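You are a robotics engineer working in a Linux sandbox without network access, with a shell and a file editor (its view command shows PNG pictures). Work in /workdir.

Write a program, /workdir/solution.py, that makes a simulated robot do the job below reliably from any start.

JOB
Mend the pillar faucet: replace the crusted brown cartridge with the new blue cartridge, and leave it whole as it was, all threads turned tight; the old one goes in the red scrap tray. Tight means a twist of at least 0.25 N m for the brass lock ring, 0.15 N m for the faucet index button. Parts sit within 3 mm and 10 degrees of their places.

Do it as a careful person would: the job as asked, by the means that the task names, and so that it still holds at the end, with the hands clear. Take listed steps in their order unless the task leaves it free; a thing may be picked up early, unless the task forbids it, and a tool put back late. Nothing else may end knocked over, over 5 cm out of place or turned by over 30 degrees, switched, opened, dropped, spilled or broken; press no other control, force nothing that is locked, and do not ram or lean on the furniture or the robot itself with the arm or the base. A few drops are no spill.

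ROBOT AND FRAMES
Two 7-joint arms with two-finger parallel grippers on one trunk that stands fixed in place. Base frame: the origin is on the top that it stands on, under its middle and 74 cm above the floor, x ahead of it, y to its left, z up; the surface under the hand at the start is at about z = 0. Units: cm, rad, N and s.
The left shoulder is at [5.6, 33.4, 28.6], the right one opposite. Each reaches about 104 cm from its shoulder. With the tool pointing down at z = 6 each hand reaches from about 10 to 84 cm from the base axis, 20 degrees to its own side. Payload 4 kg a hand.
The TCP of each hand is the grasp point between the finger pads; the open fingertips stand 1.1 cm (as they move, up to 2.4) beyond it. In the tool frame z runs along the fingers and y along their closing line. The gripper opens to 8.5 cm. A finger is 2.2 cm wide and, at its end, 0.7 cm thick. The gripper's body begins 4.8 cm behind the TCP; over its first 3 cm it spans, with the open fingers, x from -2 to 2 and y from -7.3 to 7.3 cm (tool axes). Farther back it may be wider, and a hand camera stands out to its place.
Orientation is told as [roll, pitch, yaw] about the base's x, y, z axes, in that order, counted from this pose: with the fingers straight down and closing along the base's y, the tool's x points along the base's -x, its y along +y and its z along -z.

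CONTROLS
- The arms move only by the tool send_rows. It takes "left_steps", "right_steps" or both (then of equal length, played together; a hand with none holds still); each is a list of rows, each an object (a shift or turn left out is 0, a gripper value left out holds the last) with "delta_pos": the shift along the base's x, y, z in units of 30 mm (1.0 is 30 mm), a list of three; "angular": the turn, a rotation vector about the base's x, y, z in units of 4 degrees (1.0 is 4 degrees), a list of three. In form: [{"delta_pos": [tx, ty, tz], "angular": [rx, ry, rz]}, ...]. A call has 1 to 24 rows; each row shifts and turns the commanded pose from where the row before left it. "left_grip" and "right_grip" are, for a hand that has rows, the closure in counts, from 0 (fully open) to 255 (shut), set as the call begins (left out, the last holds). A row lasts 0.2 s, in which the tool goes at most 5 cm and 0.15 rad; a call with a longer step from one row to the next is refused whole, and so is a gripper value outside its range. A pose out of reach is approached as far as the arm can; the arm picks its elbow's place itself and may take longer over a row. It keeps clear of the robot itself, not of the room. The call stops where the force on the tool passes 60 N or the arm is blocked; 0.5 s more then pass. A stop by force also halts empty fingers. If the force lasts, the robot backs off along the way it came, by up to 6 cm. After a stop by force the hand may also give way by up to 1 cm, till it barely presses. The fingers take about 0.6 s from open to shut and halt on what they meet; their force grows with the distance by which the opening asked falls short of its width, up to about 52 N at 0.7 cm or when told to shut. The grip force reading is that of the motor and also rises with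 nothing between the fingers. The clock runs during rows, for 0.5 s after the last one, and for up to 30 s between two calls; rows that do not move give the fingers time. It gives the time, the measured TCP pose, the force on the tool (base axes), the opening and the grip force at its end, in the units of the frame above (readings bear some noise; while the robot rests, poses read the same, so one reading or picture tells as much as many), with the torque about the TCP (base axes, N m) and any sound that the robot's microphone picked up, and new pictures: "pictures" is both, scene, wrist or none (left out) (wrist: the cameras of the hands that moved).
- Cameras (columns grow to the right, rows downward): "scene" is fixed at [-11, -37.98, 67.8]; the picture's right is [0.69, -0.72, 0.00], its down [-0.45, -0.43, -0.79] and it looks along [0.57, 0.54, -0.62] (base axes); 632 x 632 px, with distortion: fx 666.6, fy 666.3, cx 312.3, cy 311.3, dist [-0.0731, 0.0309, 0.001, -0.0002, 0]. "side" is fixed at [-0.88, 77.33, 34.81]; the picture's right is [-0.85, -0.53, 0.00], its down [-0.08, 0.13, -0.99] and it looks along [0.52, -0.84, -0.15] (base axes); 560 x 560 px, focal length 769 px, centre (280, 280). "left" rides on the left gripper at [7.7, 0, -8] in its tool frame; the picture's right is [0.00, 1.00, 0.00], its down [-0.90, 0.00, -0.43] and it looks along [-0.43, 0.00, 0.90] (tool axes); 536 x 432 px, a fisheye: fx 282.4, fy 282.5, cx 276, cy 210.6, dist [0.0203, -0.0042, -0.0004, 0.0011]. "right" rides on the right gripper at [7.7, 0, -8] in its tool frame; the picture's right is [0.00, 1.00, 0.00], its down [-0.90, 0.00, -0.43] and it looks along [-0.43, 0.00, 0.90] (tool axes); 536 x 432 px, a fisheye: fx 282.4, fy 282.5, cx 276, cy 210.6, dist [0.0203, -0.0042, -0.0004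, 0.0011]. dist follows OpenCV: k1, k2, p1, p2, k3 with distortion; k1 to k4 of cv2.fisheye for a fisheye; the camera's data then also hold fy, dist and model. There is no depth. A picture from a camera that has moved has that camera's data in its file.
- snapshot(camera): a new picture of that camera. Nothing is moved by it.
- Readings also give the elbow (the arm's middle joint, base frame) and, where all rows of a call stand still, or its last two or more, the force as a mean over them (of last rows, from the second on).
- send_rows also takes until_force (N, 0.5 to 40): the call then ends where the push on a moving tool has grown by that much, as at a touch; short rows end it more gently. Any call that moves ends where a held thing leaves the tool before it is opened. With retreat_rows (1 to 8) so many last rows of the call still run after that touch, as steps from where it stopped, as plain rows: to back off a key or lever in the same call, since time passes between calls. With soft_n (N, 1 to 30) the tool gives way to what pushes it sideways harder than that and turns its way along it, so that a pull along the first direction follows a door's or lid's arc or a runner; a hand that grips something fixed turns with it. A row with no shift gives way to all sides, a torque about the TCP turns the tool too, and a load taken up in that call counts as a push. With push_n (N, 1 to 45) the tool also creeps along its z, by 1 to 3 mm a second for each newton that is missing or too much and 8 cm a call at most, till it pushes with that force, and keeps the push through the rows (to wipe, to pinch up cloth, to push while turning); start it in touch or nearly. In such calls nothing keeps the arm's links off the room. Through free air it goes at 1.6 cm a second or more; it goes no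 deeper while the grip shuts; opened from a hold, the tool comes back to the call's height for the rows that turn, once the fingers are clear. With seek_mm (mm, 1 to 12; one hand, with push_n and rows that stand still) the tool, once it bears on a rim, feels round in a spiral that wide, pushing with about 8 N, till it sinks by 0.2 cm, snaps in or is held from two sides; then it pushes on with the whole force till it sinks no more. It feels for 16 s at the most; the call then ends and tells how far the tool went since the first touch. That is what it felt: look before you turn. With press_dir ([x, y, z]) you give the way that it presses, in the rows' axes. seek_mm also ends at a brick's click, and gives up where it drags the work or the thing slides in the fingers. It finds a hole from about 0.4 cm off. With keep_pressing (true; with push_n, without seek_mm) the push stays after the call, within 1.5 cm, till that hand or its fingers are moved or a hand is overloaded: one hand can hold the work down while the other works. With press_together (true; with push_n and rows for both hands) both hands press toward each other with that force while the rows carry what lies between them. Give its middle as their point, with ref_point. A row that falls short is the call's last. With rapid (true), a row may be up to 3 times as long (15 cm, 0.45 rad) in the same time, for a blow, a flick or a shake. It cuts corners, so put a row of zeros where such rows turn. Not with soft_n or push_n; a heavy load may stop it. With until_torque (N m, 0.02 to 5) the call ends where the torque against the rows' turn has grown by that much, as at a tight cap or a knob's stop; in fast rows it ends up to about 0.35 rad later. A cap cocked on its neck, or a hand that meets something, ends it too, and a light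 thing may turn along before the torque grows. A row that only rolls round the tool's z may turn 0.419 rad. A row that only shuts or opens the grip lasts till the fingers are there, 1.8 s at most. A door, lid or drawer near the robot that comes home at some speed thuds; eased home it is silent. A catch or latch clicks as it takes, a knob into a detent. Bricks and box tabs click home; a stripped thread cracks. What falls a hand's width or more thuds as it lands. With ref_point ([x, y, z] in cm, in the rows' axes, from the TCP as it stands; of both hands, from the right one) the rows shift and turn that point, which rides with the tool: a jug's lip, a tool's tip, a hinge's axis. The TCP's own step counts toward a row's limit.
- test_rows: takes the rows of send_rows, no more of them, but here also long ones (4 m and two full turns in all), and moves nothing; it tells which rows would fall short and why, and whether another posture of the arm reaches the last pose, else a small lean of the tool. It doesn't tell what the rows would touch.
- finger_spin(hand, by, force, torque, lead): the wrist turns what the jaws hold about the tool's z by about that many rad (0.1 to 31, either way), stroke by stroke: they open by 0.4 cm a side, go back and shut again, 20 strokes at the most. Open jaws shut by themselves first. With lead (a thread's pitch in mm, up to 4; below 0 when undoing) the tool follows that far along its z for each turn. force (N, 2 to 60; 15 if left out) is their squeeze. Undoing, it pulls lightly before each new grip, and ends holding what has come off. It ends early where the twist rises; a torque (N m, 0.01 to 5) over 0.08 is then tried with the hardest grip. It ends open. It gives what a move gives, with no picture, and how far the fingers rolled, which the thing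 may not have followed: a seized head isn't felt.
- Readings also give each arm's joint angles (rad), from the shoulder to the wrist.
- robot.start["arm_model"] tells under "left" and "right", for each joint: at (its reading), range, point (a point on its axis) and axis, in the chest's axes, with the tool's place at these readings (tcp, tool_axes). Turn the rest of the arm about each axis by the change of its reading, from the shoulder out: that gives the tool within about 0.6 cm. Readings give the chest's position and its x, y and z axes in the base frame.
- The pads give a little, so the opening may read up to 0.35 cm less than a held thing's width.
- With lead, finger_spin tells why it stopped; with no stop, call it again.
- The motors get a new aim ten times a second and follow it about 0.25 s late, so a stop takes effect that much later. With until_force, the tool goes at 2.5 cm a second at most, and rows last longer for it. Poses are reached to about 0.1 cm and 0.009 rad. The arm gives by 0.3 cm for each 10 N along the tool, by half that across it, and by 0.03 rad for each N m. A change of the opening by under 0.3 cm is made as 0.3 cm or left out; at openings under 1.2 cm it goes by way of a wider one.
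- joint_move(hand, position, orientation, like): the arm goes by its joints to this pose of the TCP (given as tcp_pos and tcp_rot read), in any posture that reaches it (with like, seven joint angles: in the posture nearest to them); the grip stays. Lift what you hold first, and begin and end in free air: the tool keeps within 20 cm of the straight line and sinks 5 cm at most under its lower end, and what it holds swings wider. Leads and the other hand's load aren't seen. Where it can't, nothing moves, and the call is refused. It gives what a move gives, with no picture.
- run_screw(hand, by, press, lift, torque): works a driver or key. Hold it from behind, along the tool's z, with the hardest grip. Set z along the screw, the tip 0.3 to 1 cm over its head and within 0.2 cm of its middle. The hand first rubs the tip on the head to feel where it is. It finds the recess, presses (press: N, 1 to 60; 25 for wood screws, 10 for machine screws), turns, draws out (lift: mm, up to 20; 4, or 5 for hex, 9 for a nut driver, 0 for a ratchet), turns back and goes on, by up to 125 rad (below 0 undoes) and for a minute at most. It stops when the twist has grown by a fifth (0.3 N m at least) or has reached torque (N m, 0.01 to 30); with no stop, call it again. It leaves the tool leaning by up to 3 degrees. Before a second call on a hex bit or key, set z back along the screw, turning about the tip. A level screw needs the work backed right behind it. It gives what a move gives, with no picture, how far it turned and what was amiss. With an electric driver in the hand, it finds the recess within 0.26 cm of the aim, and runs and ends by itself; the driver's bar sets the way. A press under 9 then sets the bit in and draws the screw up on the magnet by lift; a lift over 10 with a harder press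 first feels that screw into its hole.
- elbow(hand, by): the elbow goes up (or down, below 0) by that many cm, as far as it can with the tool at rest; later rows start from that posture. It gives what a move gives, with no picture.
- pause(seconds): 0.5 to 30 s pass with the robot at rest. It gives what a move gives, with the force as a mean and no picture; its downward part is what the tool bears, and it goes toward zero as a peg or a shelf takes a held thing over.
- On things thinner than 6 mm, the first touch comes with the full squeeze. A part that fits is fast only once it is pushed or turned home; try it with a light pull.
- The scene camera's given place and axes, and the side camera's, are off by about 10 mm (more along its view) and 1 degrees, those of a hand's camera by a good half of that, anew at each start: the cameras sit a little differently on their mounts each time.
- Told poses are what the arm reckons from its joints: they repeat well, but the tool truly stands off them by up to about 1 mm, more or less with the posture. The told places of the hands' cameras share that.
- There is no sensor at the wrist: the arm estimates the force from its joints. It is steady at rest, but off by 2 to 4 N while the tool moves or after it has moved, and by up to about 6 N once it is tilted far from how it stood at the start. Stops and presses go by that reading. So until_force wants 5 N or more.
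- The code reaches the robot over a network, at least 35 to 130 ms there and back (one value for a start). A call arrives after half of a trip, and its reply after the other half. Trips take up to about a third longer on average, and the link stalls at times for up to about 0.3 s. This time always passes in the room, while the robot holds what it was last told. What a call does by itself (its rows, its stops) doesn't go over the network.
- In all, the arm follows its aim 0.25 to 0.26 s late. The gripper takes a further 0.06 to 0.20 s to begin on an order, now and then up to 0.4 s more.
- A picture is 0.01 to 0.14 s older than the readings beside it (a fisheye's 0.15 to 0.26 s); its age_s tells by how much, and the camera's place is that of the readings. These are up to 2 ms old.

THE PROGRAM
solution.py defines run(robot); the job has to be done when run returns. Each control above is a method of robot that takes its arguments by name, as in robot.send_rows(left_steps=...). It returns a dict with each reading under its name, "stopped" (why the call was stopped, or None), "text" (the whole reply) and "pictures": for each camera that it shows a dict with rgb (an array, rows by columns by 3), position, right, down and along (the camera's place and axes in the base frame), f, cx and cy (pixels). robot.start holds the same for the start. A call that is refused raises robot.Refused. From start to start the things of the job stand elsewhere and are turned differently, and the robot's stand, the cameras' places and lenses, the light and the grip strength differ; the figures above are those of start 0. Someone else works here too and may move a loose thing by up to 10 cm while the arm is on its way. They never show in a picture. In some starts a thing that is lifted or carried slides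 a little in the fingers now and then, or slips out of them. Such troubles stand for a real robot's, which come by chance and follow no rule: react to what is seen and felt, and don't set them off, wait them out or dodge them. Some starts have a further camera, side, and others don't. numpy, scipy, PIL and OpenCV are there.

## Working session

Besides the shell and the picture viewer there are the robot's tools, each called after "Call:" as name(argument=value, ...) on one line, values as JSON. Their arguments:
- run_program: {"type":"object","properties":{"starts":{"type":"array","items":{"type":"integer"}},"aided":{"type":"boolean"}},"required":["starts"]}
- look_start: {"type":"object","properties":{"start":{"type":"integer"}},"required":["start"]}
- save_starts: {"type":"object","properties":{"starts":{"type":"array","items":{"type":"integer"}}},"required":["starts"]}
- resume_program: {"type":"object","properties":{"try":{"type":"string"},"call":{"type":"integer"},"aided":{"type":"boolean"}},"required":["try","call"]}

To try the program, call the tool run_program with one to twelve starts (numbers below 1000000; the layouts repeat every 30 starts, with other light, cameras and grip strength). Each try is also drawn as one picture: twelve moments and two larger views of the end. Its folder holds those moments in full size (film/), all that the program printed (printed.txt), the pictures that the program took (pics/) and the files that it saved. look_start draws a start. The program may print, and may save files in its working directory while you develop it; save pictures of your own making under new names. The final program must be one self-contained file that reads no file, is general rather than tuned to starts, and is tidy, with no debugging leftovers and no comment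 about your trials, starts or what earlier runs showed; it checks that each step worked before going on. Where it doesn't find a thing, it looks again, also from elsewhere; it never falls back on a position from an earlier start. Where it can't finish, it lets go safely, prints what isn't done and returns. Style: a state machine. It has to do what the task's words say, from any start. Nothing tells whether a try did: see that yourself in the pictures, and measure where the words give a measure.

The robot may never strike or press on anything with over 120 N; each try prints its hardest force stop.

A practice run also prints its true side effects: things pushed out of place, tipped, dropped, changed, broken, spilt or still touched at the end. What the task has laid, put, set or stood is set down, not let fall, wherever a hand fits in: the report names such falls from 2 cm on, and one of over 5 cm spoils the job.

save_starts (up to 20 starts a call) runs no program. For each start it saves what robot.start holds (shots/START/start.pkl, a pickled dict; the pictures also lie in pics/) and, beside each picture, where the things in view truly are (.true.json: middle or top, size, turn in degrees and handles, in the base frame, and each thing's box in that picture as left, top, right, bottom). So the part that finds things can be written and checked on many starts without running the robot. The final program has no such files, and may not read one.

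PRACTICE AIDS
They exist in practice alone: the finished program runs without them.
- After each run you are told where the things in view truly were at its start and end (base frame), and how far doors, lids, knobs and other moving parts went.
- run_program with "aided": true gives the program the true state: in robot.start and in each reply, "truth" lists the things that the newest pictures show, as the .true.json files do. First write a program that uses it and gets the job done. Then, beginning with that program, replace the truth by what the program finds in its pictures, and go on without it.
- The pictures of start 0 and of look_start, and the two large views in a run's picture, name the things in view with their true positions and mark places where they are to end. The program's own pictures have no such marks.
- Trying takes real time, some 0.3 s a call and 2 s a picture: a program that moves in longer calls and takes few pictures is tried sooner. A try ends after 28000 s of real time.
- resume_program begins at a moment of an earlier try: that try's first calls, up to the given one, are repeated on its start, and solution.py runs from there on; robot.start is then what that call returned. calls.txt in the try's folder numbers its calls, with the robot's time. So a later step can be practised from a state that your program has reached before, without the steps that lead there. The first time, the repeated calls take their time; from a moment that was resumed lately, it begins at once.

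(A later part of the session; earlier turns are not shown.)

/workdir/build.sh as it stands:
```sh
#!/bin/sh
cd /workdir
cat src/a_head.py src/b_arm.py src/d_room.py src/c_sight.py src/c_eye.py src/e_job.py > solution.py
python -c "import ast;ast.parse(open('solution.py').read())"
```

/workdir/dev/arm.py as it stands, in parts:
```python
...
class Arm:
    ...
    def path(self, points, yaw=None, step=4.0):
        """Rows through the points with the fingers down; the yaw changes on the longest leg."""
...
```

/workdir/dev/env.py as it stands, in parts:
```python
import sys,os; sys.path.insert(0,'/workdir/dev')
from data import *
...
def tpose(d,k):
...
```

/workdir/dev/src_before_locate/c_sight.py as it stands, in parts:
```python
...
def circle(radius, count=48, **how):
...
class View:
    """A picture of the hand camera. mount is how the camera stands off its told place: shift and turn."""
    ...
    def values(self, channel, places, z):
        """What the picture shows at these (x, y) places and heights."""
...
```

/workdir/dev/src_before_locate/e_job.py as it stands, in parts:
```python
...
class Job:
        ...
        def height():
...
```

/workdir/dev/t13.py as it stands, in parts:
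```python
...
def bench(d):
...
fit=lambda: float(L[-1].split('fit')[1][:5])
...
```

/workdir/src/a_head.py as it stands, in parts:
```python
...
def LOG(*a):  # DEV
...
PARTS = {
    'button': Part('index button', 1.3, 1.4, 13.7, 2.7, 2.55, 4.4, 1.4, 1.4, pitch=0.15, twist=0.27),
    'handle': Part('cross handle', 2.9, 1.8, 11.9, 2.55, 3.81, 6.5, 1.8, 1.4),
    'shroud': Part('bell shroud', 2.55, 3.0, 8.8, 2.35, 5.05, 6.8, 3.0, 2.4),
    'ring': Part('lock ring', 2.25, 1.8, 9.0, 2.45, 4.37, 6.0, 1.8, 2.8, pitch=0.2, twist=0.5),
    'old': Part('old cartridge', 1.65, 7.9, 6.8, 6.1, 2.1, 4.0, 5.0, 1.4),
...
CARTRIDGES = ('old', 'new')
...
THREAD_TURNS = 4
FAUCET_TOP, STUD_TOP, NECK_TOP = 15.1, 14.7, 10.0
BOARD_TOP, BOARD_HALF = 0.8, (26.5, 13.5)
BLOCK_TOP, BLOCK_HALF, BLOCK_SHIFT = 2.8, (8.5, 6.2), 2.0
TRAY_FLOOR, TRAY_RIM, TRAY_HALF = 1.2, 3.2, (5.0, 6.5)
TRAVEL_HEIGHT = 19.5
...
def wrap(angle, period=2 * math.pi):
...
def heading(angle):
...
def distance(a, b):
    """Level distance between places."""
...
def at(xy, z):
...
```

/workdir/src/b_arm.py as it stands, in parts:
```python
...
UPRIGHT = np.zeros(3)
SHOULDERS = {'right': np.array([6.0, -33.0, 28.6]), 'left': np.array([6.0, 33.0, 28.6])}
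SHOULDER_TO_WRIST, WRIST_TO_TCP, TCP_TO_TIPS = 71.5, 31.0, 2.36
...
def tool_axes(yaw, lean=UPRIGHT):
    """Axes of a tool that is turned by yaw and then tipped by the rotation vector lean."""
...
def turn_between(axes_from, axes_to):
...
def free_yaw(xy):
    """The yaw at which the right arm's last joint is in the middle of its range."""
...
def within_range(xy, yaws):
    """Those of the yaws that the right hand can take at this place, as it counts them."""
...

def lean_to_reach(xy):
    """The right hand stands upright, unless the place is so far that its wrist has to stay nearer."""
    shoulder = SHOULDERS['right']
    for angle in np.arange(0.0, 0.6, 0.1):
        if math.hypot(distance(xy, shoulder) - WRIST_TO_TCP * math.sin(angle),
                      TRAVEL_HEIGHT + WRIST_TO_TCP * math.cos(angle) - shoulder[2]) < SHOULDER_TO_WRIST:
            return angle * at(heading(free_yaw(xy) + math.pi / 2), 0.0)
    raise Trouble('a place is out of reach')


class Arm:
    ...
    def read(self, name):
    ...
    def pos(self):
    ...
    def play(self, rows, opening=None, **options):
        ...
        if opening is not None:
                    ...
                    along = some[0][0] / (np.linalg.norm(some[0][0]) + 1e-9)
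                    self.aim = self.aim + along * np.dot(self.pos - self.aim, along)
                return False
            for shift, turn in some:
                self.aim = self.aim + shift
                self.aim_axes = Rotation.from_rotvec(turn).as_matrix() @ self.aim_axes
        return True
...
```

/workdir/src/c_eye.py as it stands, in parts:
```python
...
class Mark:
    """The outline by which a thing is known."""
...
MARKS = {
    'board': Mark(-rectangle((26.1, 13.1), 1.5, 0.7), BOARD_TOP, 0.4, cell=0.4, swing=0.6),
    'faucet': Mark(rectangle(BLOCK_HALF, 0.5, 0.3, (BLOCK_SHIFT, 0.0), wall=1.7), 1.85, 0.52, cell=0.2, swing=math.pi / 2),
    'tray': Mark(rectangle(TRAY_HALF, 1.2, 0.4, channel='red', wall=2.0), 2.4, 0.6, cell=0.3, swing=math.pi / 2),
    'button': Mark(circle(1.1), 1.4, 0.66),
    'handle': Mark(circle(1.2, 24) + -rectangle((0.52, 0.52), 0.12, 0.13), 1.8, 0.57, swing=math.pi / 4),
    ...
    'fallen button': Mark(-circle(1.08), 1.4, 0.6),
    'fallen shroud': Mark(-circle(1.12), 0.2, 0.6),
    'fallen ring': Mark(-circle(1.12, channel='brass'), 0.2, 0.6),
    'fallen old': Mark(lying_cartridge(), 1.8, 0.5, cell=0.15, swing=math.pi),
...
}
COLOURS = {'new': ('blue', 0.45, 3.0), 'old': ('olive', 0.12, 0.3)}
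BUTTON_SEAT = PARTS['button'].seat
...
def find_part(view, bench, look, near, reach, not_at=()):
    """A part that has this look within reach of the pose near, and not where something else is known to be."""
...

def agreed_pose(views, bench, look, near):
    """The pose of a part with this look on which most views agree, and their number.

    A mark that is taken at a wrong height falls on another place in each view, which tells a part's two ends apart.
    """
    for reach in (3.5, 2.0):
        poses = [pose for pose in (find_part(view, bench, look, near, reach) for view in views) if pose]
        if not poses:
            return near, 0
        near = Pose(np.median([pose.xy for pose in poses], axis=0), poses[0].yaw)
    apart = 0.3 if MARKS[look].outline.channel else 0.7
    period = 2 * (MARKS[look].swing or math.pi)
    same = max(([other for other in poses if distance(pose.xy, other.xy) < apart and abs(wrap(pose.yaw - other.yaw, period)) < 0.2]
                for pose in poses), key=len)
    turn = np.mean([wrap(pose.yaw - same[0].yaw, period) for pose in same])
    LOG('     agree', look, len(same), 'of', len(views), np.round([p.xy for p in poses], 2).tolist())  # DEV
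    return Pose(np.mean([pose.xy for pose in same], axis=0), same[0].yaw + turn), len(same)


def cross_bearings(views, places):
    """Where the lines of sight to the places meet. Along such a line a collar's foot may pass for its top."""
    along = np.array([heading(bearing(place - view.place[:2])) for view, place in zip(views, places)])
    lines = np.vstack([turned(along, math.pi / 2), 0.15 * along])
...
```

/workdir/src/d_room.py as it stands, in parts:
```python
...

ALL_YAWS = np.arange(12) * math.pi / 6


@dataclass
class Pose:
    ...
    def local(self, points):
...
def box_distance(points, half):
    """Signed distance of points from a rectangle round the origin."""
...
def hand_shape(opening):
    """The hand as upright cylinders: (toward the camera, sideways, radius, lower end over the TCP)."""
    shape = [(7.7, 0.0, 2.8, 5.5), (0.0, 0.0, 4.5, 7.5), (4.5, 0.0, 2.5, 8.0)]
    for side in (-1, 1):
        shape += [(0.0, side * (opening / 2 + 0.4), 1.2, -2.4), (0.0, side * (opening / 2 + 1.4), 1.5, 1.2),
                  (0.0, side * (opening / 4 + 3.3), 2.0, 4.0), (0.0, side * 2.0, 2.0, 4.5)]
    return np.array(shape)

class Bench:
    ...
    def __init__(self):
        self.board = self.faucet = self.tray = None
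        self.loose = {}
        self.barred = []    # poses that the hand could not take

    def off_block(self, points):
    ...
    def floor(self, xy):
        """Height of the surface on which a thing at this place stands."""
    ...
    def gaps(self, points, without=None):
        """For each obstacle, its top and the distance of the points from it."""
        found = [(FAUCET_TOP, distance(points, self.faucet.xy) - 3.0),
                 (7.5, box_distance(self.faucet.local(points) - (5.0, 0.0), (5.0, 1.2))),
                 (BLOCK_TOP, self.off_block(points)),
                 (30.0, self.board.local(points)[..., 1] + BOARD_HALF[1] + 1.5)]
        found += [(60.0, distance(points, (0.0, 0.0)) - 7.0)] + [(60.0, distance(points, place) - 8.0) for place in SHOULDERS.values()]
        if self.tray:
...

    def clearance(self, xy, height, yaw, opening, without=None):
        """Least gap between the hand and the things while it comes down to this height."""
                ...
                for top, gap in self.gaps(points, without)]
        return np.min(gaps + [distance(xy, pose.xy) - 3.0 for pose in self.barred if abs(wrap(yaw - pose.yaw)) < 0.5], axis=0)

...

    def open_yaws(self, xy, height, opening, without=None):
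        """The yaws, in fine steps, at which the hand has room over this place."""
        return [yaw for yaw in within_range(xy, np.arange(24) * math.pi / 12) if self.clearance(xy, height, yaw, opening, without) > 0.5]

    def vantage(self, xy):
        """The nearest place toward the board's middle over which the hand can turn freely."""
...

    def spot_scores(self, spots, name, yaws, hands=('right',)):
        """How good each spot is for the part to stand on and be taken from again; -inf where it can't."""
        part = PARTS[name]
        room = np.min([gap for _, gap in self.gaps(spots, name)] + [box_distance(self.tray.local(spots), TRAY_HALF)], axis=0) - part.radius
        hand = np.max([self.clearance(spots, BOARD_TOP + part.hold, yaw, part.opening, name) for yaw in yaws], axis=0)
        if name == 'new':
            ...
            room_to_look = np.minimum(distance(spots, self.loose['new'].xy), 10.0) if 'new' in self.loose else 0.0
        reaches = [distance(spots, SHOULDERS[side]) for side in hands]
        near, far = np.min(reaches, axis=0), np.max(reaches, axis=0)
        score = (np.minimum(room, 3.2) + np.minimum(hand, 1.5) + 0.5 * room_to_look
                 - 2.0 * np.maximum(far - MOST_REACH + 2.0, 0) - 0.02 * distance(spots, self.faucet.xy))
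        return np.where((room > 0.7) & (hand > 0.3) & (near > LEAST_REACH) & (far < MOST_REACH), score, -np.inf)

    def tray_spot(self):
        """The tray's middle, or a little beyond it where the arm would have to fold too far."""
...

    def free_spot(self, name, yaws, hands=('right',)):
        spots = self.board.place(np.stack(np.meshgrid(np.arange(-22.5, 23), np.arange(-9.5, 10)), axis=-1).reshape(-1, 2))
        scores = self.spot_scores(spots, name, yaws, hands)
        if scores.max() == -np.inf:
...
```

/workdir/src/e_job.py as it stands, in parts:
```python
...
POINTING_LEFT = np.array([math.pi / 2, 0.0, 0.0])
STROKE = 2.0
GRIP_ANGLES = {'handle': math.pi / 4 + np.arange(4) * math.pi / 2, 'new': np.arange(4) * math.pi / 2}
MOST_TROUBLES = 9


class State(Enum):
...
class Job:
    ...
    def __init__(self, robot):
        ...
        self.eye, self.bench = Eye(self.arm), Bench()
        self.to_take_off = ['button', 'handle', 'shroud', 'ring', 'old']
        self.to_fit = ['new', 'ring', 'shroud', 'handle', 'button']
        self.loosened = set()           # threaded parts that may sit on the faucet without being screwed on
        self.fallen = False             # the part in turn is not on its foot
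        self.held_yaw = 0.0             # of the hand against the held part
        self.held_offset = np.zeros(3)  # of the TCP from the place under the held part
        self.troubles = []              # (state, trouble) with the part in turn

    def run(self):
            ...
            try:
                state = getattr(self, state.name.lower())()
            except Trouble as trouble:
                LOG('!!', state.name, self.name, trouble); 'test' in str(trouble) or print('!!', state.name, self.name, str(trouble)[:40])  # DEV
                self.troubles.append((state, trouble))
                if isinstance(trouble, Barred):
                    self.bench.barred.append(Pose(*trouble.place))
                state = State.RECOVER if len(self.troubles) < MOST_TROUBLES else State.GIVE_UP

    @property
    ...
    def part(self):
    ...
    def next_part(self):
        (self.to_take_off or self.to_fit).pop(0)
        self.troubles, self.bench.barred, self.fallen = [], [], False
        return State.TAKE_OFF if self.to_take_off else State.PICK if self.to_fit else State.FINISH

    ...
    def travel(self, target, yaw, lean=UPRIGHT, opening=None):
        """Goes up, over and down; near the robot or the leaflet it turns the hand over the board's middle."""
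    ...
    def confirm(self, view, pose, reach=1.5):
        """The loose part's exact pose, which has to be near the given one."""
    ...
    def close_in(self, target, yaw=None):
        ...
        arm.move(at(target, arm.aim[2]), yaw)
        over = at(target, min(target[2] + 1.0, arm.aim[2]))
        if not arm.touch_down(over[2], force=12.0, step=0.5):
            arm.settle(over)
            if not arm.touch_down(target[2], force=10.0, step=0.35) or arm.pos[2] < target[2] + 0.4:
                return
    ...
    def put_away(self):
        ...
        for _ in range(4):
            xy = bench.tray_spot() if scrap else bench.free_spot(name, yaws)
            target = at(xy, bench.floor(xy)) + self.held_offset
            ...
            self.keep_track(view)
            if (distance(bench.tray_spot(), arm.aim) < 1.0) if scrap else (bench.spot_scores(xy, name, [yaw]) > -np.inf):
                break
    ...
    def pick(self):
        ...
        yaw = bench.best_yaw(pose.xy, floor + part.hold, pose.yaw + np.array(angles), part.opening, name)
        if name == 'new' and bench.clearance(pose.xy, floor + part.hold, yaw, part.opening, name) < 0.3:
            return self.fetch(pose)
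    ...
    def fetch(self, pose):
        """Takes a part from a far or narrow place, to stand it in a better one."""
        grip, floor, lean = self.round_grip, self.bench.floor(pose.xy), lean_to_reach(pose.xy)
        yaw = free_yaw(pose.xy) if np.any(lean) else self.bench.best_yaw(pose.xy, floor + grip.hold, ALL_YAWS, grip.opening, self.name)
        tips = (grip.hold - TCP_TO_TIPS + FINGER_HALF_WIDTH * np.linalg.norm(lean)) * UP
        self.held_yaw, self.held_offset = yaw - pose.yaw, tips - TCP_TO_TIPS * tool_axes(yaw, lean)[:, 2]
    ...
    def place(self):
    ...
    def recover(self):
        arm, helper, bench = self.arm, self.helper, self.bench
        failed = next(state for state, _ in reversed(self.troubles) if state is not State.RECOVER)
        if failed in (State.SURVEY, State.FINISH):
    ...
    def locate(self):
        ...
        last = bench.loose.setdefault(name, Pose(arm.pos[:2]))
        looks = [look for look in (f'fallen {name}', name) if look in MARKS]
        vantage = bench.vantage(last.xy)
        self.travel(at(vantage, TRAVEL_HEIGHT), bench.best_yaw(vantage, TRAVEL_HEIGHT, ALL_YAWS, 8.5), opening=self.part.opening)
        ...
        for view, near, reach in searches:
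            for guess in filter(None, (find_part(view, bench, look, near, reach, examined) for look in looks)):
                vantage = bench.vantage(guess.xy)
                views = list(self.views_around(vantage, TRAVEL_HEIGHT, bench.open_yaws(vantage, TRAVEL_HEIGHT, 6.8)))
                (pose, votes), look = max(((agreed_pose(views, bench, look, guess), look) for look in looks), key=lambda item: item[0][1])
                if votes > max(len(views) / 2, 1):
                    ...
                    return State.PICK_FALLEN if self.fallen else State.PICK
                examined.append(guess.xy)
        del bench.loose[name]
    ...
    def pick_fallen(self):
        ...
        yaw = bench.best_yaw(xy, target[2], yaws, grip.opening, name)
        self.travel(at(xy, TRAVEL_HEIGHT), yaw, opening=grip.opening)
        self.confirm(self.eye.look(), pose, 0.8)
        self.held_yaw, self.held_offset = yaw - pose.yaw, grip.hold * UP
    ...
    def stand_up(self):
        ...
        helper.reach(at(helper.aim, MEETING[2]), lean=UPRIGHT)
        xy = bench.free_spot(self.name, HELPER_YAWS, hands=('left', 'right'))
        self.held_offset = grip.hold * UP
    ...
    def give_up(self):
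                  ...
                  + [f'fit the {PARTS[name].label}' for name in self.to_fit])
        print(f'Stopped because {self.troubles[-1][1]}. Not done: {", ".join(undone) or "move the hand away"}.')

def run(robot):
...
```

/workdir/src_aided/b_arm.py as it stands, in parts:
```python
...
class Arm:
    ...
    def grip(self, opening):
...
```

Call:
run_program(starts=[35,44], aided=true)

```text
start 35: the program ran to its end; ended at 659 s after 492 calls; force stops 0; side effects: none; picture: runs/026_start35/film.png
truly, at the start (base frame, cm): pillar faucet on its stone block middle [32.4, 8.0, 5.4], turned -69.0 degrees; new blue cartridge middle [24.4, 25.2, 4.8], turned 178.0 degrees; cross handle middle [33.1, 6.1, 12.8], turned -69.0 degrees; faucet bell shroud middle [33.1, 6.1, 10.3], turned -69.0 degrees; faucet index button middle [33.1, 6.1, 14.4], turned -69.0 degrees; red scrap tray top [28.2, -9.2, 1.2], turned -93.0 degrees; faucet leaflet middle [58.8, 14.6, 13.3], turned -89.0 degrees; red scrap tray middle [28.2, -9.2, 2.0], turned -93.0 degrees; grey work board middle [32.4, 7.6, 0.4], turned -93.0 degrees; left sliding door middle [80.0, 17.0, 29.5], slid to 51.9 (shut 0.0, open 51.9)
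truly, at the end (base frame, cm): pillar faucet on its stone block middle [32.4, 7.9, 5.4], turned -69.0 degrees; new blue cartridge middle [24.4, 25.2, 4.8], turned 178.0 degrees; cross handle middle [33.1, 6.1, 12.8], turned -74.0 degrees; faucet bell shroud middle [33.1, 6.1, 10.3], turned -68.0 degrees; faucet index button middle [28.9, 4.3, 3.7], turned -33.0 degrees; crusted brown cartridge middle [33.1, 6.1, 10.7], turned -69.0 degrees; red scrap tray top [28.2, -9.2, 1.2], turned -92.0 degrees; grey work board middle [32.5, 7.6, 0.4], turned -92.0 degrees; red scrap tray middle [28.2, -9.2, 2.0], turned -92.0 degrees; faucet leaflet middle [58.8, 14.6, 13.3], turned -89.0 degrees
truly, parts that move: left sliding door slides from 0 (shut) to 519 (open) mm: 519 at the start, 519 to 519 on the way, 519 at the end
solution.py:533: RuntimeWarning: invalid value encountered in divide
  slope = np.nan_to_num(sum((np.stack(np.gradient(plan), axis=-1) @ (1, 1j) / (light + 15)) ** power for plan in plans))
!! PICK button stopped in row 16 (right hand): the forc
!! PICK button stopped in row 16 (right hand): the forc
!! PICK button stopped in row 16 (right hand): the forc
!! PICK button stopped in row 16 (right hand): the forc
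!! PICK button stopped in row 17 (right hand): the forc
!! PICK button stopped in row 18 (right hand): the forc
!! PICK button stopped in row 23 (right hand): the forc
!! PICK button stopped in row 23 (right hand): the forc
Stopped because stopped in row 23 (right hand): the force on the tool changed by as much as was asked; the commanded pose now lies on the row's line, as far along as the tool got. Not done: take off the index button, take off the cross handle, take off the bell shroud, take off the lock ring, take off the old cartridge, fit the new cartridge, fit the lock ring, fit the bell shroud, fit the cross handle, fit the index button.

start 44: the program ran to its end; ended at 640 s after 470 calls; force stops 0; side effects: none; picture: runs/026_start44/film.png
truly, at the start (base frame, cm): pillar faucet on its stone block middle [34.6, -6.9, 5.4], turned -90.0 degrees; new blue cartridge middle [25.8, 15.4, 4.8], turned 132.0 degrees; cross handle middle [34.6, -8.9, 12.8], turned -90.0 degrees; faucet bell shroud middle [34.6, -8.9, 10.3], turned -90.0 degrees; faucet index button middle [34.6, -8.9, 14.4], turned -90.0 degrees; red scrap tray top [28.5, -22.1, 1.2], turned -94.0 degrees; left sliding door middle [80.0, 2.0, 29.5], slid to 51.9 (shut 0.0, open 51.9); faucet leaflet middle [61.9, -7.8, 13.3], turned -91.0 degrees; grey work board middle [33.0, -5.4, 0.4], turned -94.0 degrees; red scrap tray middle [28.5, -22.1, 2.0], turned -94.0 degrees
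truly, at the end (base frame, cm): pillar faucet on its stone block middle [34.6, -7.0, 5.4], turned -90.0 degrees; new blue cartridge middle [25.8, 15.4, 4.8], turned 132.0 degrees; cross handle middle [35.2, 7.9, 1.7], turned -135.0 degrees; brass lock ring middle [34.6, -9.0, 9.9], turned -90.0 degrees; faucet bell shroud middle [19.4, 6.2, 2.1], turned -161.0 degrees; faucet index button middle [23.2, -8.3, 1.5], turned 159.0 degrees; crusted brown cartridge middle [34.6, -9.0, 10.7], turned -90.0 degrees; red scrap tray top [28.5, -22.1, 1.2], turned -94.0 degrees; grey work board middle [33.0, -5.4, 0.4], turned -94.0 degrees; red scrap tray middle [28.5, -22.1, 2.0], turned -94.0 degrees; faucet leaflet middle [61.9, -7.8, 13.3], turned -91.0 degrees
truly, parts that move: left sliding door slides from 0 (shut) to 519 (open) mm: 519 at the start, 519 to 519 on the way, 519 at the end
solution.py:533: RuntimeWarning: invalid value encountered in divide
  slope = np.nan_to_num(sum((np.stack(np.gradient(plan), axis=-1) @ (1, 1j) / (light + 15)) ** power for plan in plans))
!! TAKE_OFF shroud the fingers did not close on the part
!! TAKE_OFF shroud the fingers did not close on the part
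!! TAKE_OFF shroud the fingers did not close on the part
!! TAKE_OFF shroud the fingers did not close on the part
!! TAKE_OFF shroud the fingers did not close on the part
!! TAKE_OFF shroud the fingers did not close on the part
!! TAKE_OFF shroud the fingers did not close on the part
!! TAKE_OFF shroud the fingers did not close on the part
Stopped because the fingers did not close on the part. Not done: take off the bell shroud, take off the lock ring, take off the old cartridge, fit the new cartridge, fit the lock ring, fit the bell shroud, fit the cross handle, fit the index button.
```

```bash
cd /workdir && python dev/story.py 026_start35 026_start44 | cut -c1-700; grep -B6 -m2 '^!! PICK' runs/026_start35/my_log.txt | cut -c1-170; grep -E "T faucet (bell|index)|agree" runs/026_start44/my_log.txt | cut -c1-150 | head -20
```

```text
026_start35 
 0s button: survey take_off put_away <test drop> locate (button [28.89 4.31] 0 T[28.9 4.3 3.7]t0) pick <stopped in row 16 (right hand): the force on > locate (button [28.89 4.32] 0 T[28.9 4.3 3.7]t0) pick <stopped in row 16 (right hand): the force on > locate (button [28.89 4.31] 0 T[28.9 4.3 3.7]t0) pick <stopped in row 16 (right hand): the force on > locate (button [28.89 4.3 ] 0 T[28.9 4.3 3.7]t0) pick <stopped in row 16 (right hand): the force on > locate (button [28.9 4.3] 0 T[28.9 4.3 3.7]t0) pick <stopped in row 17 (right hand): the force on > locate (button [28.9 4.31] 0 T[28.9 4.3 3.7]t0) pick <stopped in row 18 (right hand): the force on > locate (button [28.91 4.3 ] 0 T[28.9 4.3 3
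026_start44 
 0s button: survey take_off put_away <test drop> locate (button [17.38 2.35] 0 T[17.4 2.3 0.7]t0) pick put_away 
 194s handle: take_off put_away 
 226s shroud: take_off put_away <test drop> locate take_off <the fingers did not close on the part> locate take_off <the fingers did not close on the part> locate take_off <the fingers did not close on the part> locate take_off <the fingers did not close on the part> locate take_off <the fingers did not close on the part> locate take_off <the fingers did not close on the part> locate take_off <the fingers did not close on the part> locate take_off <the fingers did not close on the part> give_up 640s
     find new [24.32 24.83] 0.0 fit 0.73 
     find button [28.99  4.31] -0.0 fit 0.82 
   seen button [28.91  4.29] -180.0
[151.6] r n=1 d=[0.02 -0.02 0.0] w=-0.00 o=4.4: p=[28.88 4.2 19.59] rot=[0.001 -0.002 -0.524] F=[-0.9 0.6 0.1] Tz=0.01 w=4.38 gf=0.0 j7=1.545 e=[17 -20 67]
[155.3] r n=23 d=[0.0 0.0 -11.3] w=0.00 o=None: p=[28.96 4.45 13.67] rot=[0.023 -0.004 -0.52] F=[-3.8 1.3 -0.6] Tz=0.1 w=4.38 gf=0.0 j7=1.518 e=[18 -17 66]
     | stopped in row 16 (right hand): the force on the tool changed by as much as was asked; the commanded pose now lies on the row's line, as far along as 
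!! PICK button stopped in row 16 (right hand): the force on the tool changed by as much as was asked; the commanded pose now lies on the row's line, as far along as the t
--
   seen button [28.91  4.3 ] -180.0
[203.5] r n=2 d=[3.4 3.3 0.0] w=0.00 o=None: p=[32.39 7.86 19.4] rot=[0.021 0.002 0.003] F=[-3.2 -1.0 -0.7] Tz=0.19 w=4.38 gf=0.0 j7=1.972 e=[22 -19 65]
[204.5] r n=2 d=[0.0 0.0 0.0] w=-0.52 o=None: p=[32.33 7.9 19.43] rot=[0.023 -0.002 -0.525] F=[-1.5 -0.7 -3.1] Tz=0.14 w=4.38 gf=0.0 j7=1.637 e=[17 -16 65]
[205.4] r n=2 d=[-3.38 -3.32 0.0] w=-0.00 o=4.4: p=[28.98 4.52 19.45] rot=[0.024 -0.002 -0.52] F=[-2.1 -0.4 0.5] Tz=0.12 w=4.38 gf=0.1 j7=1.611 e=[15 -19 67]
[209.1] r n=23 d=[0.0 0.0 -11.3] w=-0.00 o=None: p=[29.03 4.97 13.61] rot=[0.042 0.002 -0.517] F=[-1.9 0.7 -0.4] Tz=0.04 w=4.38 gf=0.1 j7=1.604 e=[17 -16 66]
     | stopped in row 16 (right hand): the force on the tool changed by as much as was asked; the commanded pose now lies on the row's line, as far along as 
!! PICK button stopped in row 16 (right hand): the force on the tool changed by as much as was asked; the commanded pose now lies on the row's line, as far along as the t
     T faucet bell shroud [34.6, -8.9, 10.3] -90.0 tilt 0
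     T faucet index button [34.6, -8.9, 14.4] -90.0 tilt 0
     T faucet index button [17.4, 2.3, 0.7] 158.0 tilt 0
     agree button 5 of 5 [[17.33, 2.32], [17.33, 2.38], [17.41, 2.41], [17.44, 2.34], [17.41, 2.31]]
     T faucet index button [23.1, -8.3, 17.5] 159.0 tilt 0
     T faucet index button [23.2, -8.4, 1.5] 159.0 tilt 0
     T faucet bell shroud [19.4, 6.2, 2.1] -161.0 tilt 154
```

```bash
cd /workdir && grep -A40 -m1 'DROP shroud' runs/026_start44/my_log.txt | grep -E "find|look|agree" | head -14; python dev/pm.py v/a.png 3 1 $(ls runs/026_start44/my_*locate_shroud.pkl | head -1) $(ls runs/026_start35/my_*pick_button.pkl | head -1) $(ls runs/024_start50/my_*fell_shroud.pkl | head -1)
```

```text
   look 22
   look 23
     find fallen shroud [36.97 -0.87] 0.0 fit 0.57 NO
     find shroud [35.37 -0.17] 0.0 fit 0.59 NO
   look 24
     find fallen shroud [ 30.99 -17.53] 0.0 fit 0.53 NO
     find shroud [ 32.69 -15.63] 0.0 fit 0.54 NO
   look 25
     find fallen shroud [ 33.28 -17.07] 0.0 fit 0.54 NO
     find shroud [ 32.88 -15.97] 0.0 fit 0.56 NO
   look 26
     find fallen shroud [35.84 -1.99] 0.0 fit 0.60 NO
     find shroud [34.84 -0.49] 0.0 fit 0.56 NO
   look 27
```

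View /workdir/v/a.png

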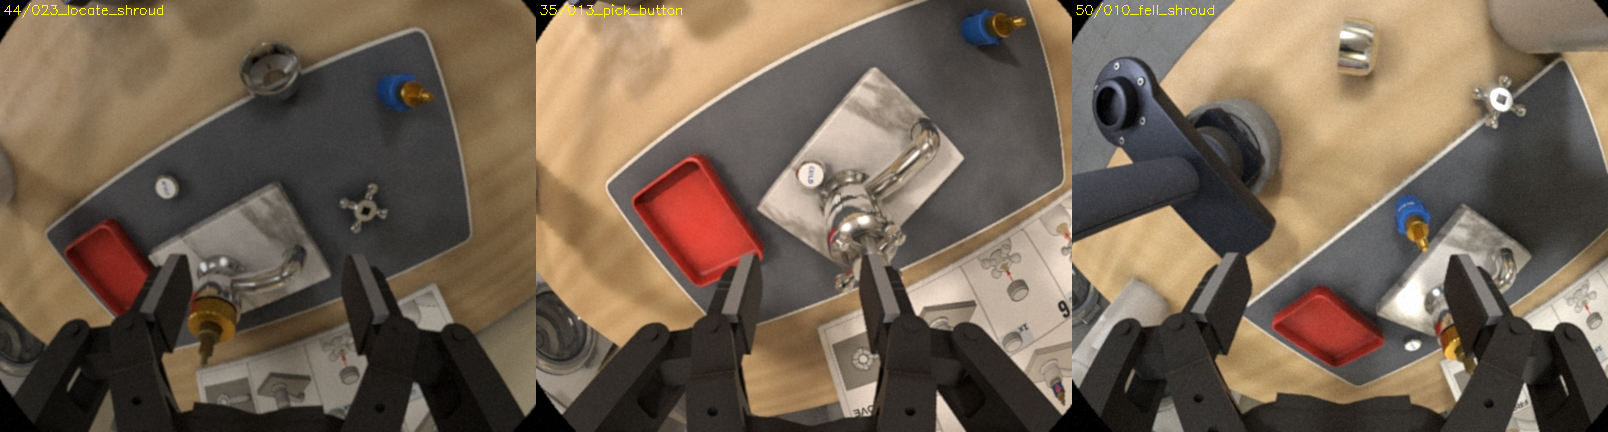

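```bash
cd /workdir && cat > dev/ed.py <<'EOF'
def sub(f, pairs):
    f='/workdir/src/'+f; s=open(f).read()
    for a,b in pairs:
        assert s.count(a)==1,(f,a,s.count(a))
        s=s.replace(a,b)
    open(f,'w').write(s)
def between(f,a,b):
    s=open('/workdir/src/'+f).read(); i=s.index(a); return s[i:s.index(b,i)]
EOF
cat > dev/t17.py <<'EOF'
from t13 import *
import itertools
cases=[]
for r in sorted(glob.glob('runs/024_*')):
    ds=run(r,'*_fell_shroud'); es=run(r,'*_end'); cases.append((r,ds,es[:3],bench(es[0])))
ds=run('runs/026_start44','*_locate_shroud')[:5]; cases.append(('44t',ds[:1],ds[1:4],bench(ds[1])))
for rad,h in ((2.5,2.9),(2.35,2.9),('two',2.9)):
  o=circle(rad,channel='') if rad!='two' else circle(2.5,channel='')+circle(2.25)
  MARKS['fallen shroud']=Mark(o,h,0.0); print(rad)
  for r,ds,es,b in cases:
    t=tpose(ds[0],'shroud'); o=f"{r[-3:]} {ds[0]['T']['shroud']['tilt']:3d}"
    for d in ds: p=find_part(View(d,d['mount']),b,'fallen shroud',t,3.0); o+=f" {fit():.2f} {np.round(p.xy-t.xy,1)}"
    o+=' | wide'
    for d in es:
        v=View(d,d['mount']); p=find_part(v,b,'fallen shroud',Pose(v.place[:2]),30.); o+=f" {fit():.2f}{'+' if distance(p.xy,t.xy)<3.2 else '-'}"
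    if rad==2.5 or ds[0]['T']['shroud']['tilt']>100: print(o)
EOF
python dev/t17.py 2>&1 | grep -v -i -e warn -e slope
```

```text
2.5
t22   0 0.78 [0.  0.1] 0.73 [0. 0.] | wide 0.66+ 0.67+ 0.38-
t23   0 0.70 [0.  0.1] 0.66 [0.1 0. ] | wide 0.88+ 0.84+ 0.89+
t35 180 0.74 [-0.1 -0.1] 0.79 [-0.1  0. ] | wide 0.67+ 0.73+ 0.76+
t44   0 0.81 [0.  0.1] 0.78 [0.1 0. ] | wide 0.92+ 0.91+ 0.92+
t46 180 0.76 [0.1 0. ] 0.83 [0.1 0.1] | wide 0.67+ 0.58+ 0.61-
t50  90 0.30 [0. 0.] 0.39 [-0.1 -0.3] | wide 0.44- 0.38- 0.45-
t57   0 0.82 [0.  0.1] 0.75 [0.1 0. ] | wide 0.76+ 0.69+ 0.77+
t59   0 0.79 [0.  0.2] 0.77 [0.1 0. ] | wide 0.67+ 0.72+ 0.70+
44t 154 0.66 [-0.6  0. ] | wide 0.57+ 0.37- 0.51+
2.35
t35 180 0.74 [-0.3 -0.1] 0.74 [0.1 0. ] | wide 0.64+ 0.65+ 0.75+
t46 180 0.77 [-0.1  0.1] 0.84 [0.  0.1] | wide 0.80+ 0.66+ 0.74-
44t 154 0.73 [-0.6  0.1] | wide 0.72+ 0.41- 0.49+
two
t35 180 0.71 [-0.1  0. ] 0.72 [-0.1  0. ] | wide 0.58+ 0.57+ 0.68+
t46 180 0.73 [0.  0.1] 0.78 [0.1 0.1] | wide 0.70+ 0.59+ 0.68-
44t 154 0.60 [-0.5  0. ] | wide 0.61+ 0.35- 0.44+
```

```bash
cd /workdir && cat > /tmp/e.py <<'EOF'
import sys; sys.path.insert(0,'/workdir/dev')
from ed import *
sub('a_head.py',[("FAUCET_TOP, STUD_TOP, NECK_TOP = 15.1, 14.7, 10.0","STUD_TOP, NECK_TOP, SPOUT_TOP = 14.7, 10.0, 7.5")])
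sub('b_arm.py',[
('''def lean_to_reach(xy):''','''def tipped(yaw, angle):
    """The lean that tips a hand about its closing line, away from its camera."""
    return angle * at(heading(yaw + math.pi / 2), 0.0)


def lean_to_reach(xy):'''),
("return angle * at(heading(free_yaw(xy) + math.pi / 2), 0.0)","return tipped(free_yaw(xy), angle)"),
('''                    self.aim = self.aim + along * np.dot(self.pos - self.aim, along)
''','''                    self.aim = self.aim + along * np.dot(self.pos - self.aim, along)
                    if np.linalg.norm(turn_between(self.axes, self.aim_axes)) > 0.012:
                        self.aim_axes = self.axes
'''),
])
sub('d_room.py',[
("ALL_YAWS = np.arange(12) * math.pi / 6\n","ALL_YAWS = np.arange(12) * math.pi / 6\nFINE_YAWS = np.arange(24) * math.pi / 12\n"),
('''(toward the camera, sideways, radius, lower end over the TCP)."""
    shape = [(7.7, 0.0, 2.8, 5.5), (0.0, 0.0, 4.5, 7.5), (4.5, 0.0, 2.5, 8.0)]
    for side in (-1, 1):
        shape += [(0.0, side * (opening / 2 + 0.4), 1.2, -2.4), (0.0, side * (opening / 2 + 1.4), 1.5, 1.2),
                  (0.0, side * (opening / 4 + 3.3), 2.0, 4.0), (0.0, side * 2.0, 2.0, 4.5)]
''','''(toward the camera, sideways, lower end over the fingertips, radius)."""
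    shape = [(7.7, 0.0, 7.9, 2.8), (0.0, 0.0, 9.9, 4.5), (4.5, 0.0, 10.4, 2.5), (0.0, 0.0, 25.0, 4.5)]
    for side in (-1, 1):
        shape += [(0.0, side * (opening / 2 + 0.4), 0.0, 1.2), (0.0, side * (opening / 2 + 1.4), 3.6, 1.5),
                  (0.0, side * (opening / 4 + 3.3), 6.4, 2.0), (0.0, side * 2.0, 6.9, 2.0)]
'''),
('''        self.loose = {}
''','''        self.loose = {}
        self.mounted = []   # parts on the faucet, but for the one in turn
'''),
('''        found = [(FAUCET_TOP, distance(points, self.faucet.xy) - 3.0),
                 (7.5, box_distance''','''        from_pillar = distance(points, self.faucet.xy)
        found = [(PARTS[name].seat + PARTS[name].height, from_pillar - (0.7 if name in CARTRIDGES else PARTS[name].radius))
                 for name in self.mounted]
        found += [(NECK_TOP, from_pillar - 2.8),
                 (SPOUT_TOP, box_distance'''),
(between('d_room.py','    def clearance(','        return np.min(gaps + ['),'''    def clearance(self, xy, height, yaw, opening, without=None, lean=UPRIGHT):
        """Least gap between the hand and the things while its TCP comes down to this height."""
        shape = hand_shape(opening)
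        ends = (Rotation.from_rotvec(lean) * Rotation.from_euler('z', yaw + math.pi)).apply(shape[:, :3])
        gaps = [np.where(height - TCP_TO_TIPS + ends[:, 2] < top + 0.3, gap - shape[:, 3], np.inf).min(axis=-1)
                for top, gap in self.gaps(np.asarray(xy)[..., None, :] + ends[:, :2], without)]
'''),
('''    def open_yaws(''','''    def best_lean(self, xy, height, opening, without):
        """Yaw and lean for a narrow place. The hand tips toward its camera where that gives it room."""
        options = [(yaw, tipped(yaw, -angle)) for angle in (0.0, 0.25, 0.45) for yaw in within_range(xy, FINE_YAWS)]
        return max(options, key=lambda option: min(self.clearance(xy, height, option[0], opening, without, option[1]), 1.5)
                   - 2.5 * np.linalg.norm(option[1]) - 0.05 * abs(option[0] + 0.5))

    def open_yaws('''),
("within_range(xy, np.arange(24) * math.pi / 12) if","within_range(xy, FINE_YAWS) if"),
("def spot_scores(self, spots, name, yaws, hands=('right',)):","def spot_scores(self, spots, name, yaws, lean=UPRIGHT, hand='right'):"),
("hand = np.max([self.clearance(spots, BOARD_TOP + part.hold, yaw, part.opening, name) for yaw in yaws], axis=0)","gap = np.max([self.clearance(spots, BOARD_TOP + part.hold, yaw, part.opening, name, lean) for yaw in yaws], axis=0)"),
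("""        reaches = [distance(spots, SHOULDERS[side]) for side in hands]
""","""        wrists = spots - WRIST_TO_TCP * tool_axes(0.0, lean)[:2, 2]
        reaches = [distance(wrists, SHOULDERS[hand]), distance(spots, SHOULDERS['right'])]
"""),
("np.minimum(hand, 1.5)","np.minimum(gap, 1.5)"),("(hand > 0.3)","(gap > 0.3)"),
("room = np.min([gap for _, gap in self.gaps(spots, name)] + [box_distance(self.tray.local(spots), TRAY_HALF)], axis=0) - part.radius",
 "room = np.min([*(gap for _, gap in self.gaps(spots, name)), box_distance(self.tray.local(spots), TRAY_HALF)], axis=0) - part.radius"),
("def free_spot(self, name, yaws, hands=('right',)):","def free_spot(self, name, yaws, lean=UPRIGHT, hand='right'):"),
("self.spot_scores(spots, name, yaws, hands)","self.spot_scores(spots, name, yaws, lean, hand)"),
("""                 (SPOUT_TOP, box_distance(self.faucet.local(points) - (5.0, 0.0), (5.0, 1.2))),
                 (BLOCK_TOP, self.off_block(points)),
                 (30.0,""","""                  (SPOUT_TOP, box_distance(self.faucet.local(points) - (5.0, 0.0), (5.0, 1.2))),
                  (BLOCK_TOP, self.off_block(points)),
                  (LEAFLET_TOP,"""),
("[(60.0, distance(points, (0.0, 0.0)) - 7.0)] + [(60.0, distance(points, place) - 8.0) for place in SHOULDERS.values()]",
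 "[(math.inf, distance(points, place) - radius) for place, radius in ROBOT_POSTS]"),
("FINE_YAWS = np.arange(24) * math.pi / 12\n","FINE_YAWS = np.arange(24) * math.pi / 12\nROBOT_POSTS = [((0.0, 0.0), 7.0), (SHOULDERS['left'], 8.0), (SHOULDERS['right'], 8.0)]\nLEAFLET_TOP = 30.0\n"),
])
sub('c_sight.py',[
("""        slope = np.nan_to_num(sum((np.stack(np.gradient(plan), axis=-1) @ (1, 1j) / (light + 15)) ** power for plan in plans))
""","""        slope = sum(np.dot(np.nan_to_num(np.gradient(plan) / (light + 15)).transpose(1, 2, 0), (1, 1j)) ** power for plan in plans)
""")])
sub('c_eye.py',[
("Mark(-circle(1.12), 0.2, 0.6),\n    'fallen ring'","Mark(circle(2.35, channel=''), 2.9, 0.6),\n    'fallen ring'"),
("COLOURS = {","""LOOKS = {'button': ('fallen button', 'button'), 'handle': ('handle',), 'shroud': ('shroud', 'fallen shroud'),
         'ring': ('fallen ring', 'ring'), 'old': ('fallen old', 'old'), 'new': ('fallen new', 'new')}   # the more telling one first
COLOURS = {"""),
(between('c_eye.py','def agreed_pose','def cross_bearings'),'''def agreed_pose(views, bench, look, near):
    """The pose of a part with this look on which most of the views agree, or None.

    A mark that is taken at a wrong height falls on another place in each view, which tells a part's two ends apart.
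    """
    for reach in (3.5, 2.0):
        poses = [pose for pose in (find_part(view, bench, look, near, reach) for view in views) if pose]
        if not poses:
            return None
        near = Pose(np.median([pose.xy for pose in poses], axis=0), poses[0].yaw)
    apart = 0.7 if look in ('fallen old', 'fallen new') else 0.3
    period = 2 * (MARKS[look].swing or math.pi)
    same = max(([other for other in poses if distance(pose.xy, other.xy) < apart and abs(wrap(pose.yaw - other.yaw, period)) < 0.2]
                for pose in poses), key=len)
    LOG('     agree', look, len(same), 'of', len(views), np.round([p.xy for p in poses], 2).tolist())  # DEV
    if len(same) <= max(len(views) / 2, 1):
        return None
    turn = np.mean([wrap(pose.yaw - same[0].yaw, period) for pose in same])
    return Pose(np.mean([pose.xy for pose in same], axis=0), same[0].yaw + turn)


'''),
])
sub('e_job.py',[
("MOST_TROUBLES = 9\n","MOST_TRIES = 8     # of one state with one part\n"),
("""        self.to_take_off = ['button', 'handle', 'shroud', 'ring', 'old']
        self.to_fit = ['new', 'ring', 'shroud', 'handle', 'button']
""","""        self.to_take_off, self.to_fit = list(TAKE_OFF_ORDER), list(FIT_ORDER)
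"""),
("STROKE = 2.0\n","TAKE_OFF_ORDER = ('button', 'handle', 'shroud', 'ring', 'old')\nFIT_ORDER = ('new', 'ring', 'shroud', 'handle', 'button')\nSTROKE = 2.0\n"),
("""        self.fallen = False             # the part in turn is not on its foot
""",""),
("""        self.troubles = []              # (state, trouble) with the part in turn
""","""        self.begin_part()

    def begin_part(self):
        self.history, self.trouble = [], 'no step gets further'
        self.fallen = False             # the part is not on its foot
        self.bench.barred = []
        self.bench.mounted = self.to_take_off[1:] or [name for name in FIT_ORDER if name not in self.to_fit]
"""),
("""            try:
                state = getattr""","""            self.history.append(state)
            try:
                state = getattr"""),
("""                self.troubles.append((state, trouble))
""","""                state, self.trouble = State.RECOVER, trouble
"""),
("""                state = State.RECOVER if len(self.troubles) < MOST_TROUBLES else State.GIVE_UP
""","""            if self.history.count(state) >= MOST_TRIES:
                state = State.GIVE_UP
"""),
("        self.troubles, self.bench.barred, self.fallen = [], [], False\n","        self.begin_part()\n"),
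("or arm.pos[2] < target[2] + 0.4:","or arm.pos[2] < target[2] + 0.85:"),
("""        over = at(target, min(target[2] + 1.0, arm.aim[2]))""","""        over = at(target, min(target[2] + 1.2, arm.aim[2]))"""),
("xy = bench.tray_spot() if scrap else bench.free_spot(name, yaws)","xy = bench.tray_spot() if scrap else bench.free_spot(name, yaws, arm.lean)"),
("(bench.spot_scores(xy, name, [yaw]) > -np.inf)","(bench.spot_scores(xy, name, [yaw], arm.lean) > -np.inf)"),
("if name == 'new' and bench.clearance(pose.xy, floor + part.hold, yaw, part.opening, name) < 0.3:","if bench.clearance(pose.xy, floor + part.hold, yaw, part.opening, name) < 0.1 and self.history[-2:-1] != [State.PUT_AWAY]:"),
(between('e_job.py',"        grip, floor, lean = self.round_grip","        tips = ("),"""        grip, floor = self.round_grip, self.bench.floor(pose.xy)
        yaw, lean = free_yaw(pose.xy), lean_to_reach(pose.xy)
        if not np.any(lean):
            yaw, lean = self.bench.best_lean(pose.xy, floor + grip.hold, grip.opening, self.name)
"""),
("next(state for state, _ in reversed(self.troubles) if state is not State.RECOVER)","next(state for state in reversed(self.history) if state is not State.RECOVER)"),
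("""        looks = [look for look in (f'fallen {name}', name) if look in MARKS]
""",""),
("for look in looks)):","for look in LOOKS[name])):"),
(between('e_job.py',"                (pose, votes), look = max(","                examined.append"),"""                for look in LOOKS[name]:
                    pose = agreed_pose(views, bench, look, guess)
                    if pose:
                        bench.loose[name], self.fallen = pose, look != name
                        LOG('   located', look, np.round(pose.xy, 2), round(math.degrees(pose.yaw)))  # DEV
                        return State.PICK_FALLEN if self.fallen else State.PICK
"""),
("""        self.travel(at(xy, TRAVEL_HEIGHT), yaw, opening=grip.opening)
        self.confirm(""","""        if name not in CARTRIDGES and (np.any(lean_to_reach(xy)) or bench.clearance(xy, target[2], yaw, grip.opening, name) < 0.0):
            return self.fetch(pose)
        self.travel(at(xy, TRAVEL_HEIGHT), yaw, opening=grip.opening)
        self.confirm("""),
("HELPER_YAWS, hands=('left', 'right'))","HELPER_YAWS, hand='left')"),
("{self.troubles[-1][1]}","{self.trouble}"),
])
EOF
python /tmp/e.py && ./build.sh && cat dev/fault.py >> solution.py && cat > dev/t18.py <<'EOF'
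from t13 import *
d=run('runs/026_start35','*_pick_button')[0]; b=bench(d); b.mounted=['handle','shroud','ring','old']
for a in np.arange(0,6.2,0.5):
    xy=b.faucet.place(4.6*heading(a)); y,l=b.best_lean(xy,5.5,4.4,'button'); print(round(a,1),np.round(xy,1),round(y,2),round(np.linalg.norm(l),2),round(float(b.clearance(xy,5.5,y,4.4,'button',l)),1),end=' | ')
print(b.free_spot('button',[0.4],tipped(0.4,-0.45)),b.free_spot('new',np.arange(3,8)*np.pi/6,hand='left'),b.vantage(np.array([48.,3])),b.vantage(np.array([20.,30])))
EOF
python dev/t18.py
```

```text
0.0 [31.5 10.3] -1.31 0.45 0.2 | 0.5 [29.6  9. ] 0.0 0.25 -1.1 | 1.0 [28.6  7. ] 0.0 0.45 0.5 | 1.5 [28.7  4.7] 0.26 0.45 1.1 | 2.0 [29.9  2.7] 0.26 0.25 -0.6 | 2.5 [31.9  1.6] -4.71 0.45 0.5 | 3.0 [34.1  1.5] -4.45 0.45 1.1 | 3.5 [36.2  2.6] -4.19 0.45 0.7 | 4.0 [37.4  4.5] -3.93 0.25 -0.5 | 4.5 [37.7  6.7] -2.36 0.25 -0.7 | 5.0 [36.8  8.8] -2.09 0.45 0.2 | 5.5 [35.  10.2] -2.36 0.25 -0.5 | 6.0 [32.7 10.6] -1.31 0.25 -1.1 | [39.49408699 -4.15474074] [22.67894041  1.43550484] [39.78947368  5.42105263] [21.30526316 27.64210526]
```

```bash
cd /workdir && sed -i 's/- 2.5 \* np.linalg.norm(option\[1\])/- 1.2 * np.linalg.norm(option[1])/' src/d_room.py && ./build.sh && cat dev/fault.py >> solution.py
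```

```text
(no output)
```

Call:
run_program(starts=[35,46], aided=true)

```text
start 35: the program ran to its end; ended at 744 s after 553 calls; force stops 0; side effects: none; picture: runs/027_start35/film.png
truly, at the start (base frame, cm): pillar faucet on its stone block middle [32.4, 8.0, 5.4], turned -69.0 degrees; new blue cartridge middle [24.4, 25.2, 4.8], turned 178.0 degrees; cross handle middle [33.1, 6.1, 12.8], turned -69.0 degrees; faucet bell shroud middle [33.1, 6.1, 10.3], turned -69.0 degrees; faucet index button middle [33.1, 6.1, 14.4], turned -69.0 degrees; red scrap tray top [28.2, -9.2, 1.2], turned -93.0 degrees; faucet leaflet middle [58.8, 14.6, 13.3], turned -89.0 degrees; red scrap tray middle [28.2, -9.2, 2.0], turned -93.0 degrees; grey work board middle [32.4, 7.6, 0.4], turned -93.0 degrees; left sliding door middle [80.0, 17.0, 29.5], slid to 51.9 (shut 0.0, open 51.9)
truly, at the end (base frame, cm): pillar faucet on its stone block middle [32.4, 7.9, 5.4], turned -69.0 degrees; new blue cartridge middle [24.4, 25.2, 4.8], turned 178.0 degrees; cross handle middle [41.3, 19.7, 1.7], turned -75.0 degrees; brass lock ring middle [33.1, 6.0, 9.9], turned -69.0 degrees; faucet bell shroud middle [48.1, 9.6, 2.3], turned 163.0 degrees; faucet index button middle [22.6, 2.5, 1.5], turned -31.0 degrees; crusted brown cartridge middle [33.1, 6.0, 10.7], turned -69.0 degrees; red scrap tray top [28.2, -9.2, 1.2], turned -92.0 degrees; grey work board middle [32.4, 7.6, 0.4], turned -92.0 degrees; red scrap tray middle [28.2, -9.2, 2.0], turned -92.0 degrees; faucet leaflet middle [58.8, 14.6, 13.3], turned -89.0 degrees
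truly, parts that move: left sliding door slides from 0 (shut) to 519 (open) mm: 519 at the start, 519 to 519 on the way, 519 at the end
!! TAKE_OFF shroud the fingers did not close on the part
!! TAKE_OFF shroud the fingers did not close on the part
!! TAKE_OFF shroud the fingers did not close on the part
!! TAKE_OFF shroud the fingers did not close on the part
!! TAKE_OFF shroud the fingers did not close on the part
!! TAKE_OFF shroud the fingers did not close on the part
!! TAKE_OFF shroud the fingers did not close on the part
Stopped because the fingers did not close on the part. Not done: take off the bell shroud, take off the lock ring, take off the old cartridge, fit the new cartridge, fit the lock ring, fit the bell shroud, fit the cross handle, fit the index button.

start 46: the program ran to its end; ended at 1167 s after 788 calls; force stops 0; side effects: none; picture: runs/027_start46/film.png
truly, at the start (base frame, cm): pillar faucet on its stone block middle [29.3, 12.5, 5.4], turned -91.0 degrees; new blue cartridge middle [23.1, 31.2, 4.8], turned 24.0 degrees; cross handle middle [29.3, 10.5, 12.8], turned -91.0 degrees; faucet bell shroud middle [29.3, 10.5, 10.3], turned -91.0 degrees; faucet index button middle [29.3, 10.5, 14.4], turned -91.0 degrees; red scrap tray top [28.2, -3.3, 1.2], turned -94.0 degrees; red scrap tray middle [28.2, -3.3, 2.0], turned -94.0 degrees; left sliding door middle [80.0, 22.0, 29.5], slid to 51.9 (shut 0.0, open 51.9); grey work board middle [33.0, 13.4, 0.4], turned -94.0 degrees; faucet leaflet middle [61.4, 12.7, 13.3], turned -89.0 degrees
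truly, at the end (base frame, cm): pillar faucet on its stone block middle [29.4, 12.4, 5.4], turned -91.0 degrees; new blue cartridge middle [23.2, 31.3, 4.8], turned 24.0 degrees; cross handle middle [41.9, 17.5, 1.7], turned -75.0 degrees; brass lock ring middle [40.3, -2.4, 2.8], turned -151.0 degrees; faucet bell shroud middle [40.2, 2.1, 2.3], turned -112.0 degrees; faucet index button middle [40.1, 8.4, 1.5], turned -33.0 degrees; crusted brown cartridge middle [29.3, 10.4, 10.8], turned -89.0 degrees; red scrap tray top [28.2, -3.4, 1.2], turned -95.0 degrees; red scrap tray middle [28.2, -3.4, 2.0], turned -95.0 degrees; grey work board middle [33.0, 13.5, 0.4], turned -94.0 degrees; faucet leaflet middle [61.4, 12.7, 13.3], turned -89.0 degrees
truly, parts that move: left sliding door slides from 0 (shut) to 519 (open) mm: 519 at the start, 519 to 519 on the way, 519 at the end
!! PICK shroud the fingers do not get round the bell sh
!! PICK shroud the hand does not get to its place
!! PICK shroud the fingers do not get round the bell sh
!! TAKE_OFF ring the fingers did not close on the part
!! TAKE_OFF ring the fingers did not close on the part
!! TAKE_OFF ring the fingers did not close on the part
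!! TAKE_OFF ring the fingers did not close on the part
!! TAKE_OFF ring the fingers did not close on the part
!! TAKE_OFF ring the fingers did not close on the part
!! TAKE_OFF ring the fingers did not close on the part
Stopped because the fingers did not close on the part. Not done: take off the lock ring, take off the old cartridge, fit the new cartridge, fit the lock ring, fit the bell shroud, fit the cross handle, fit the index button.
```

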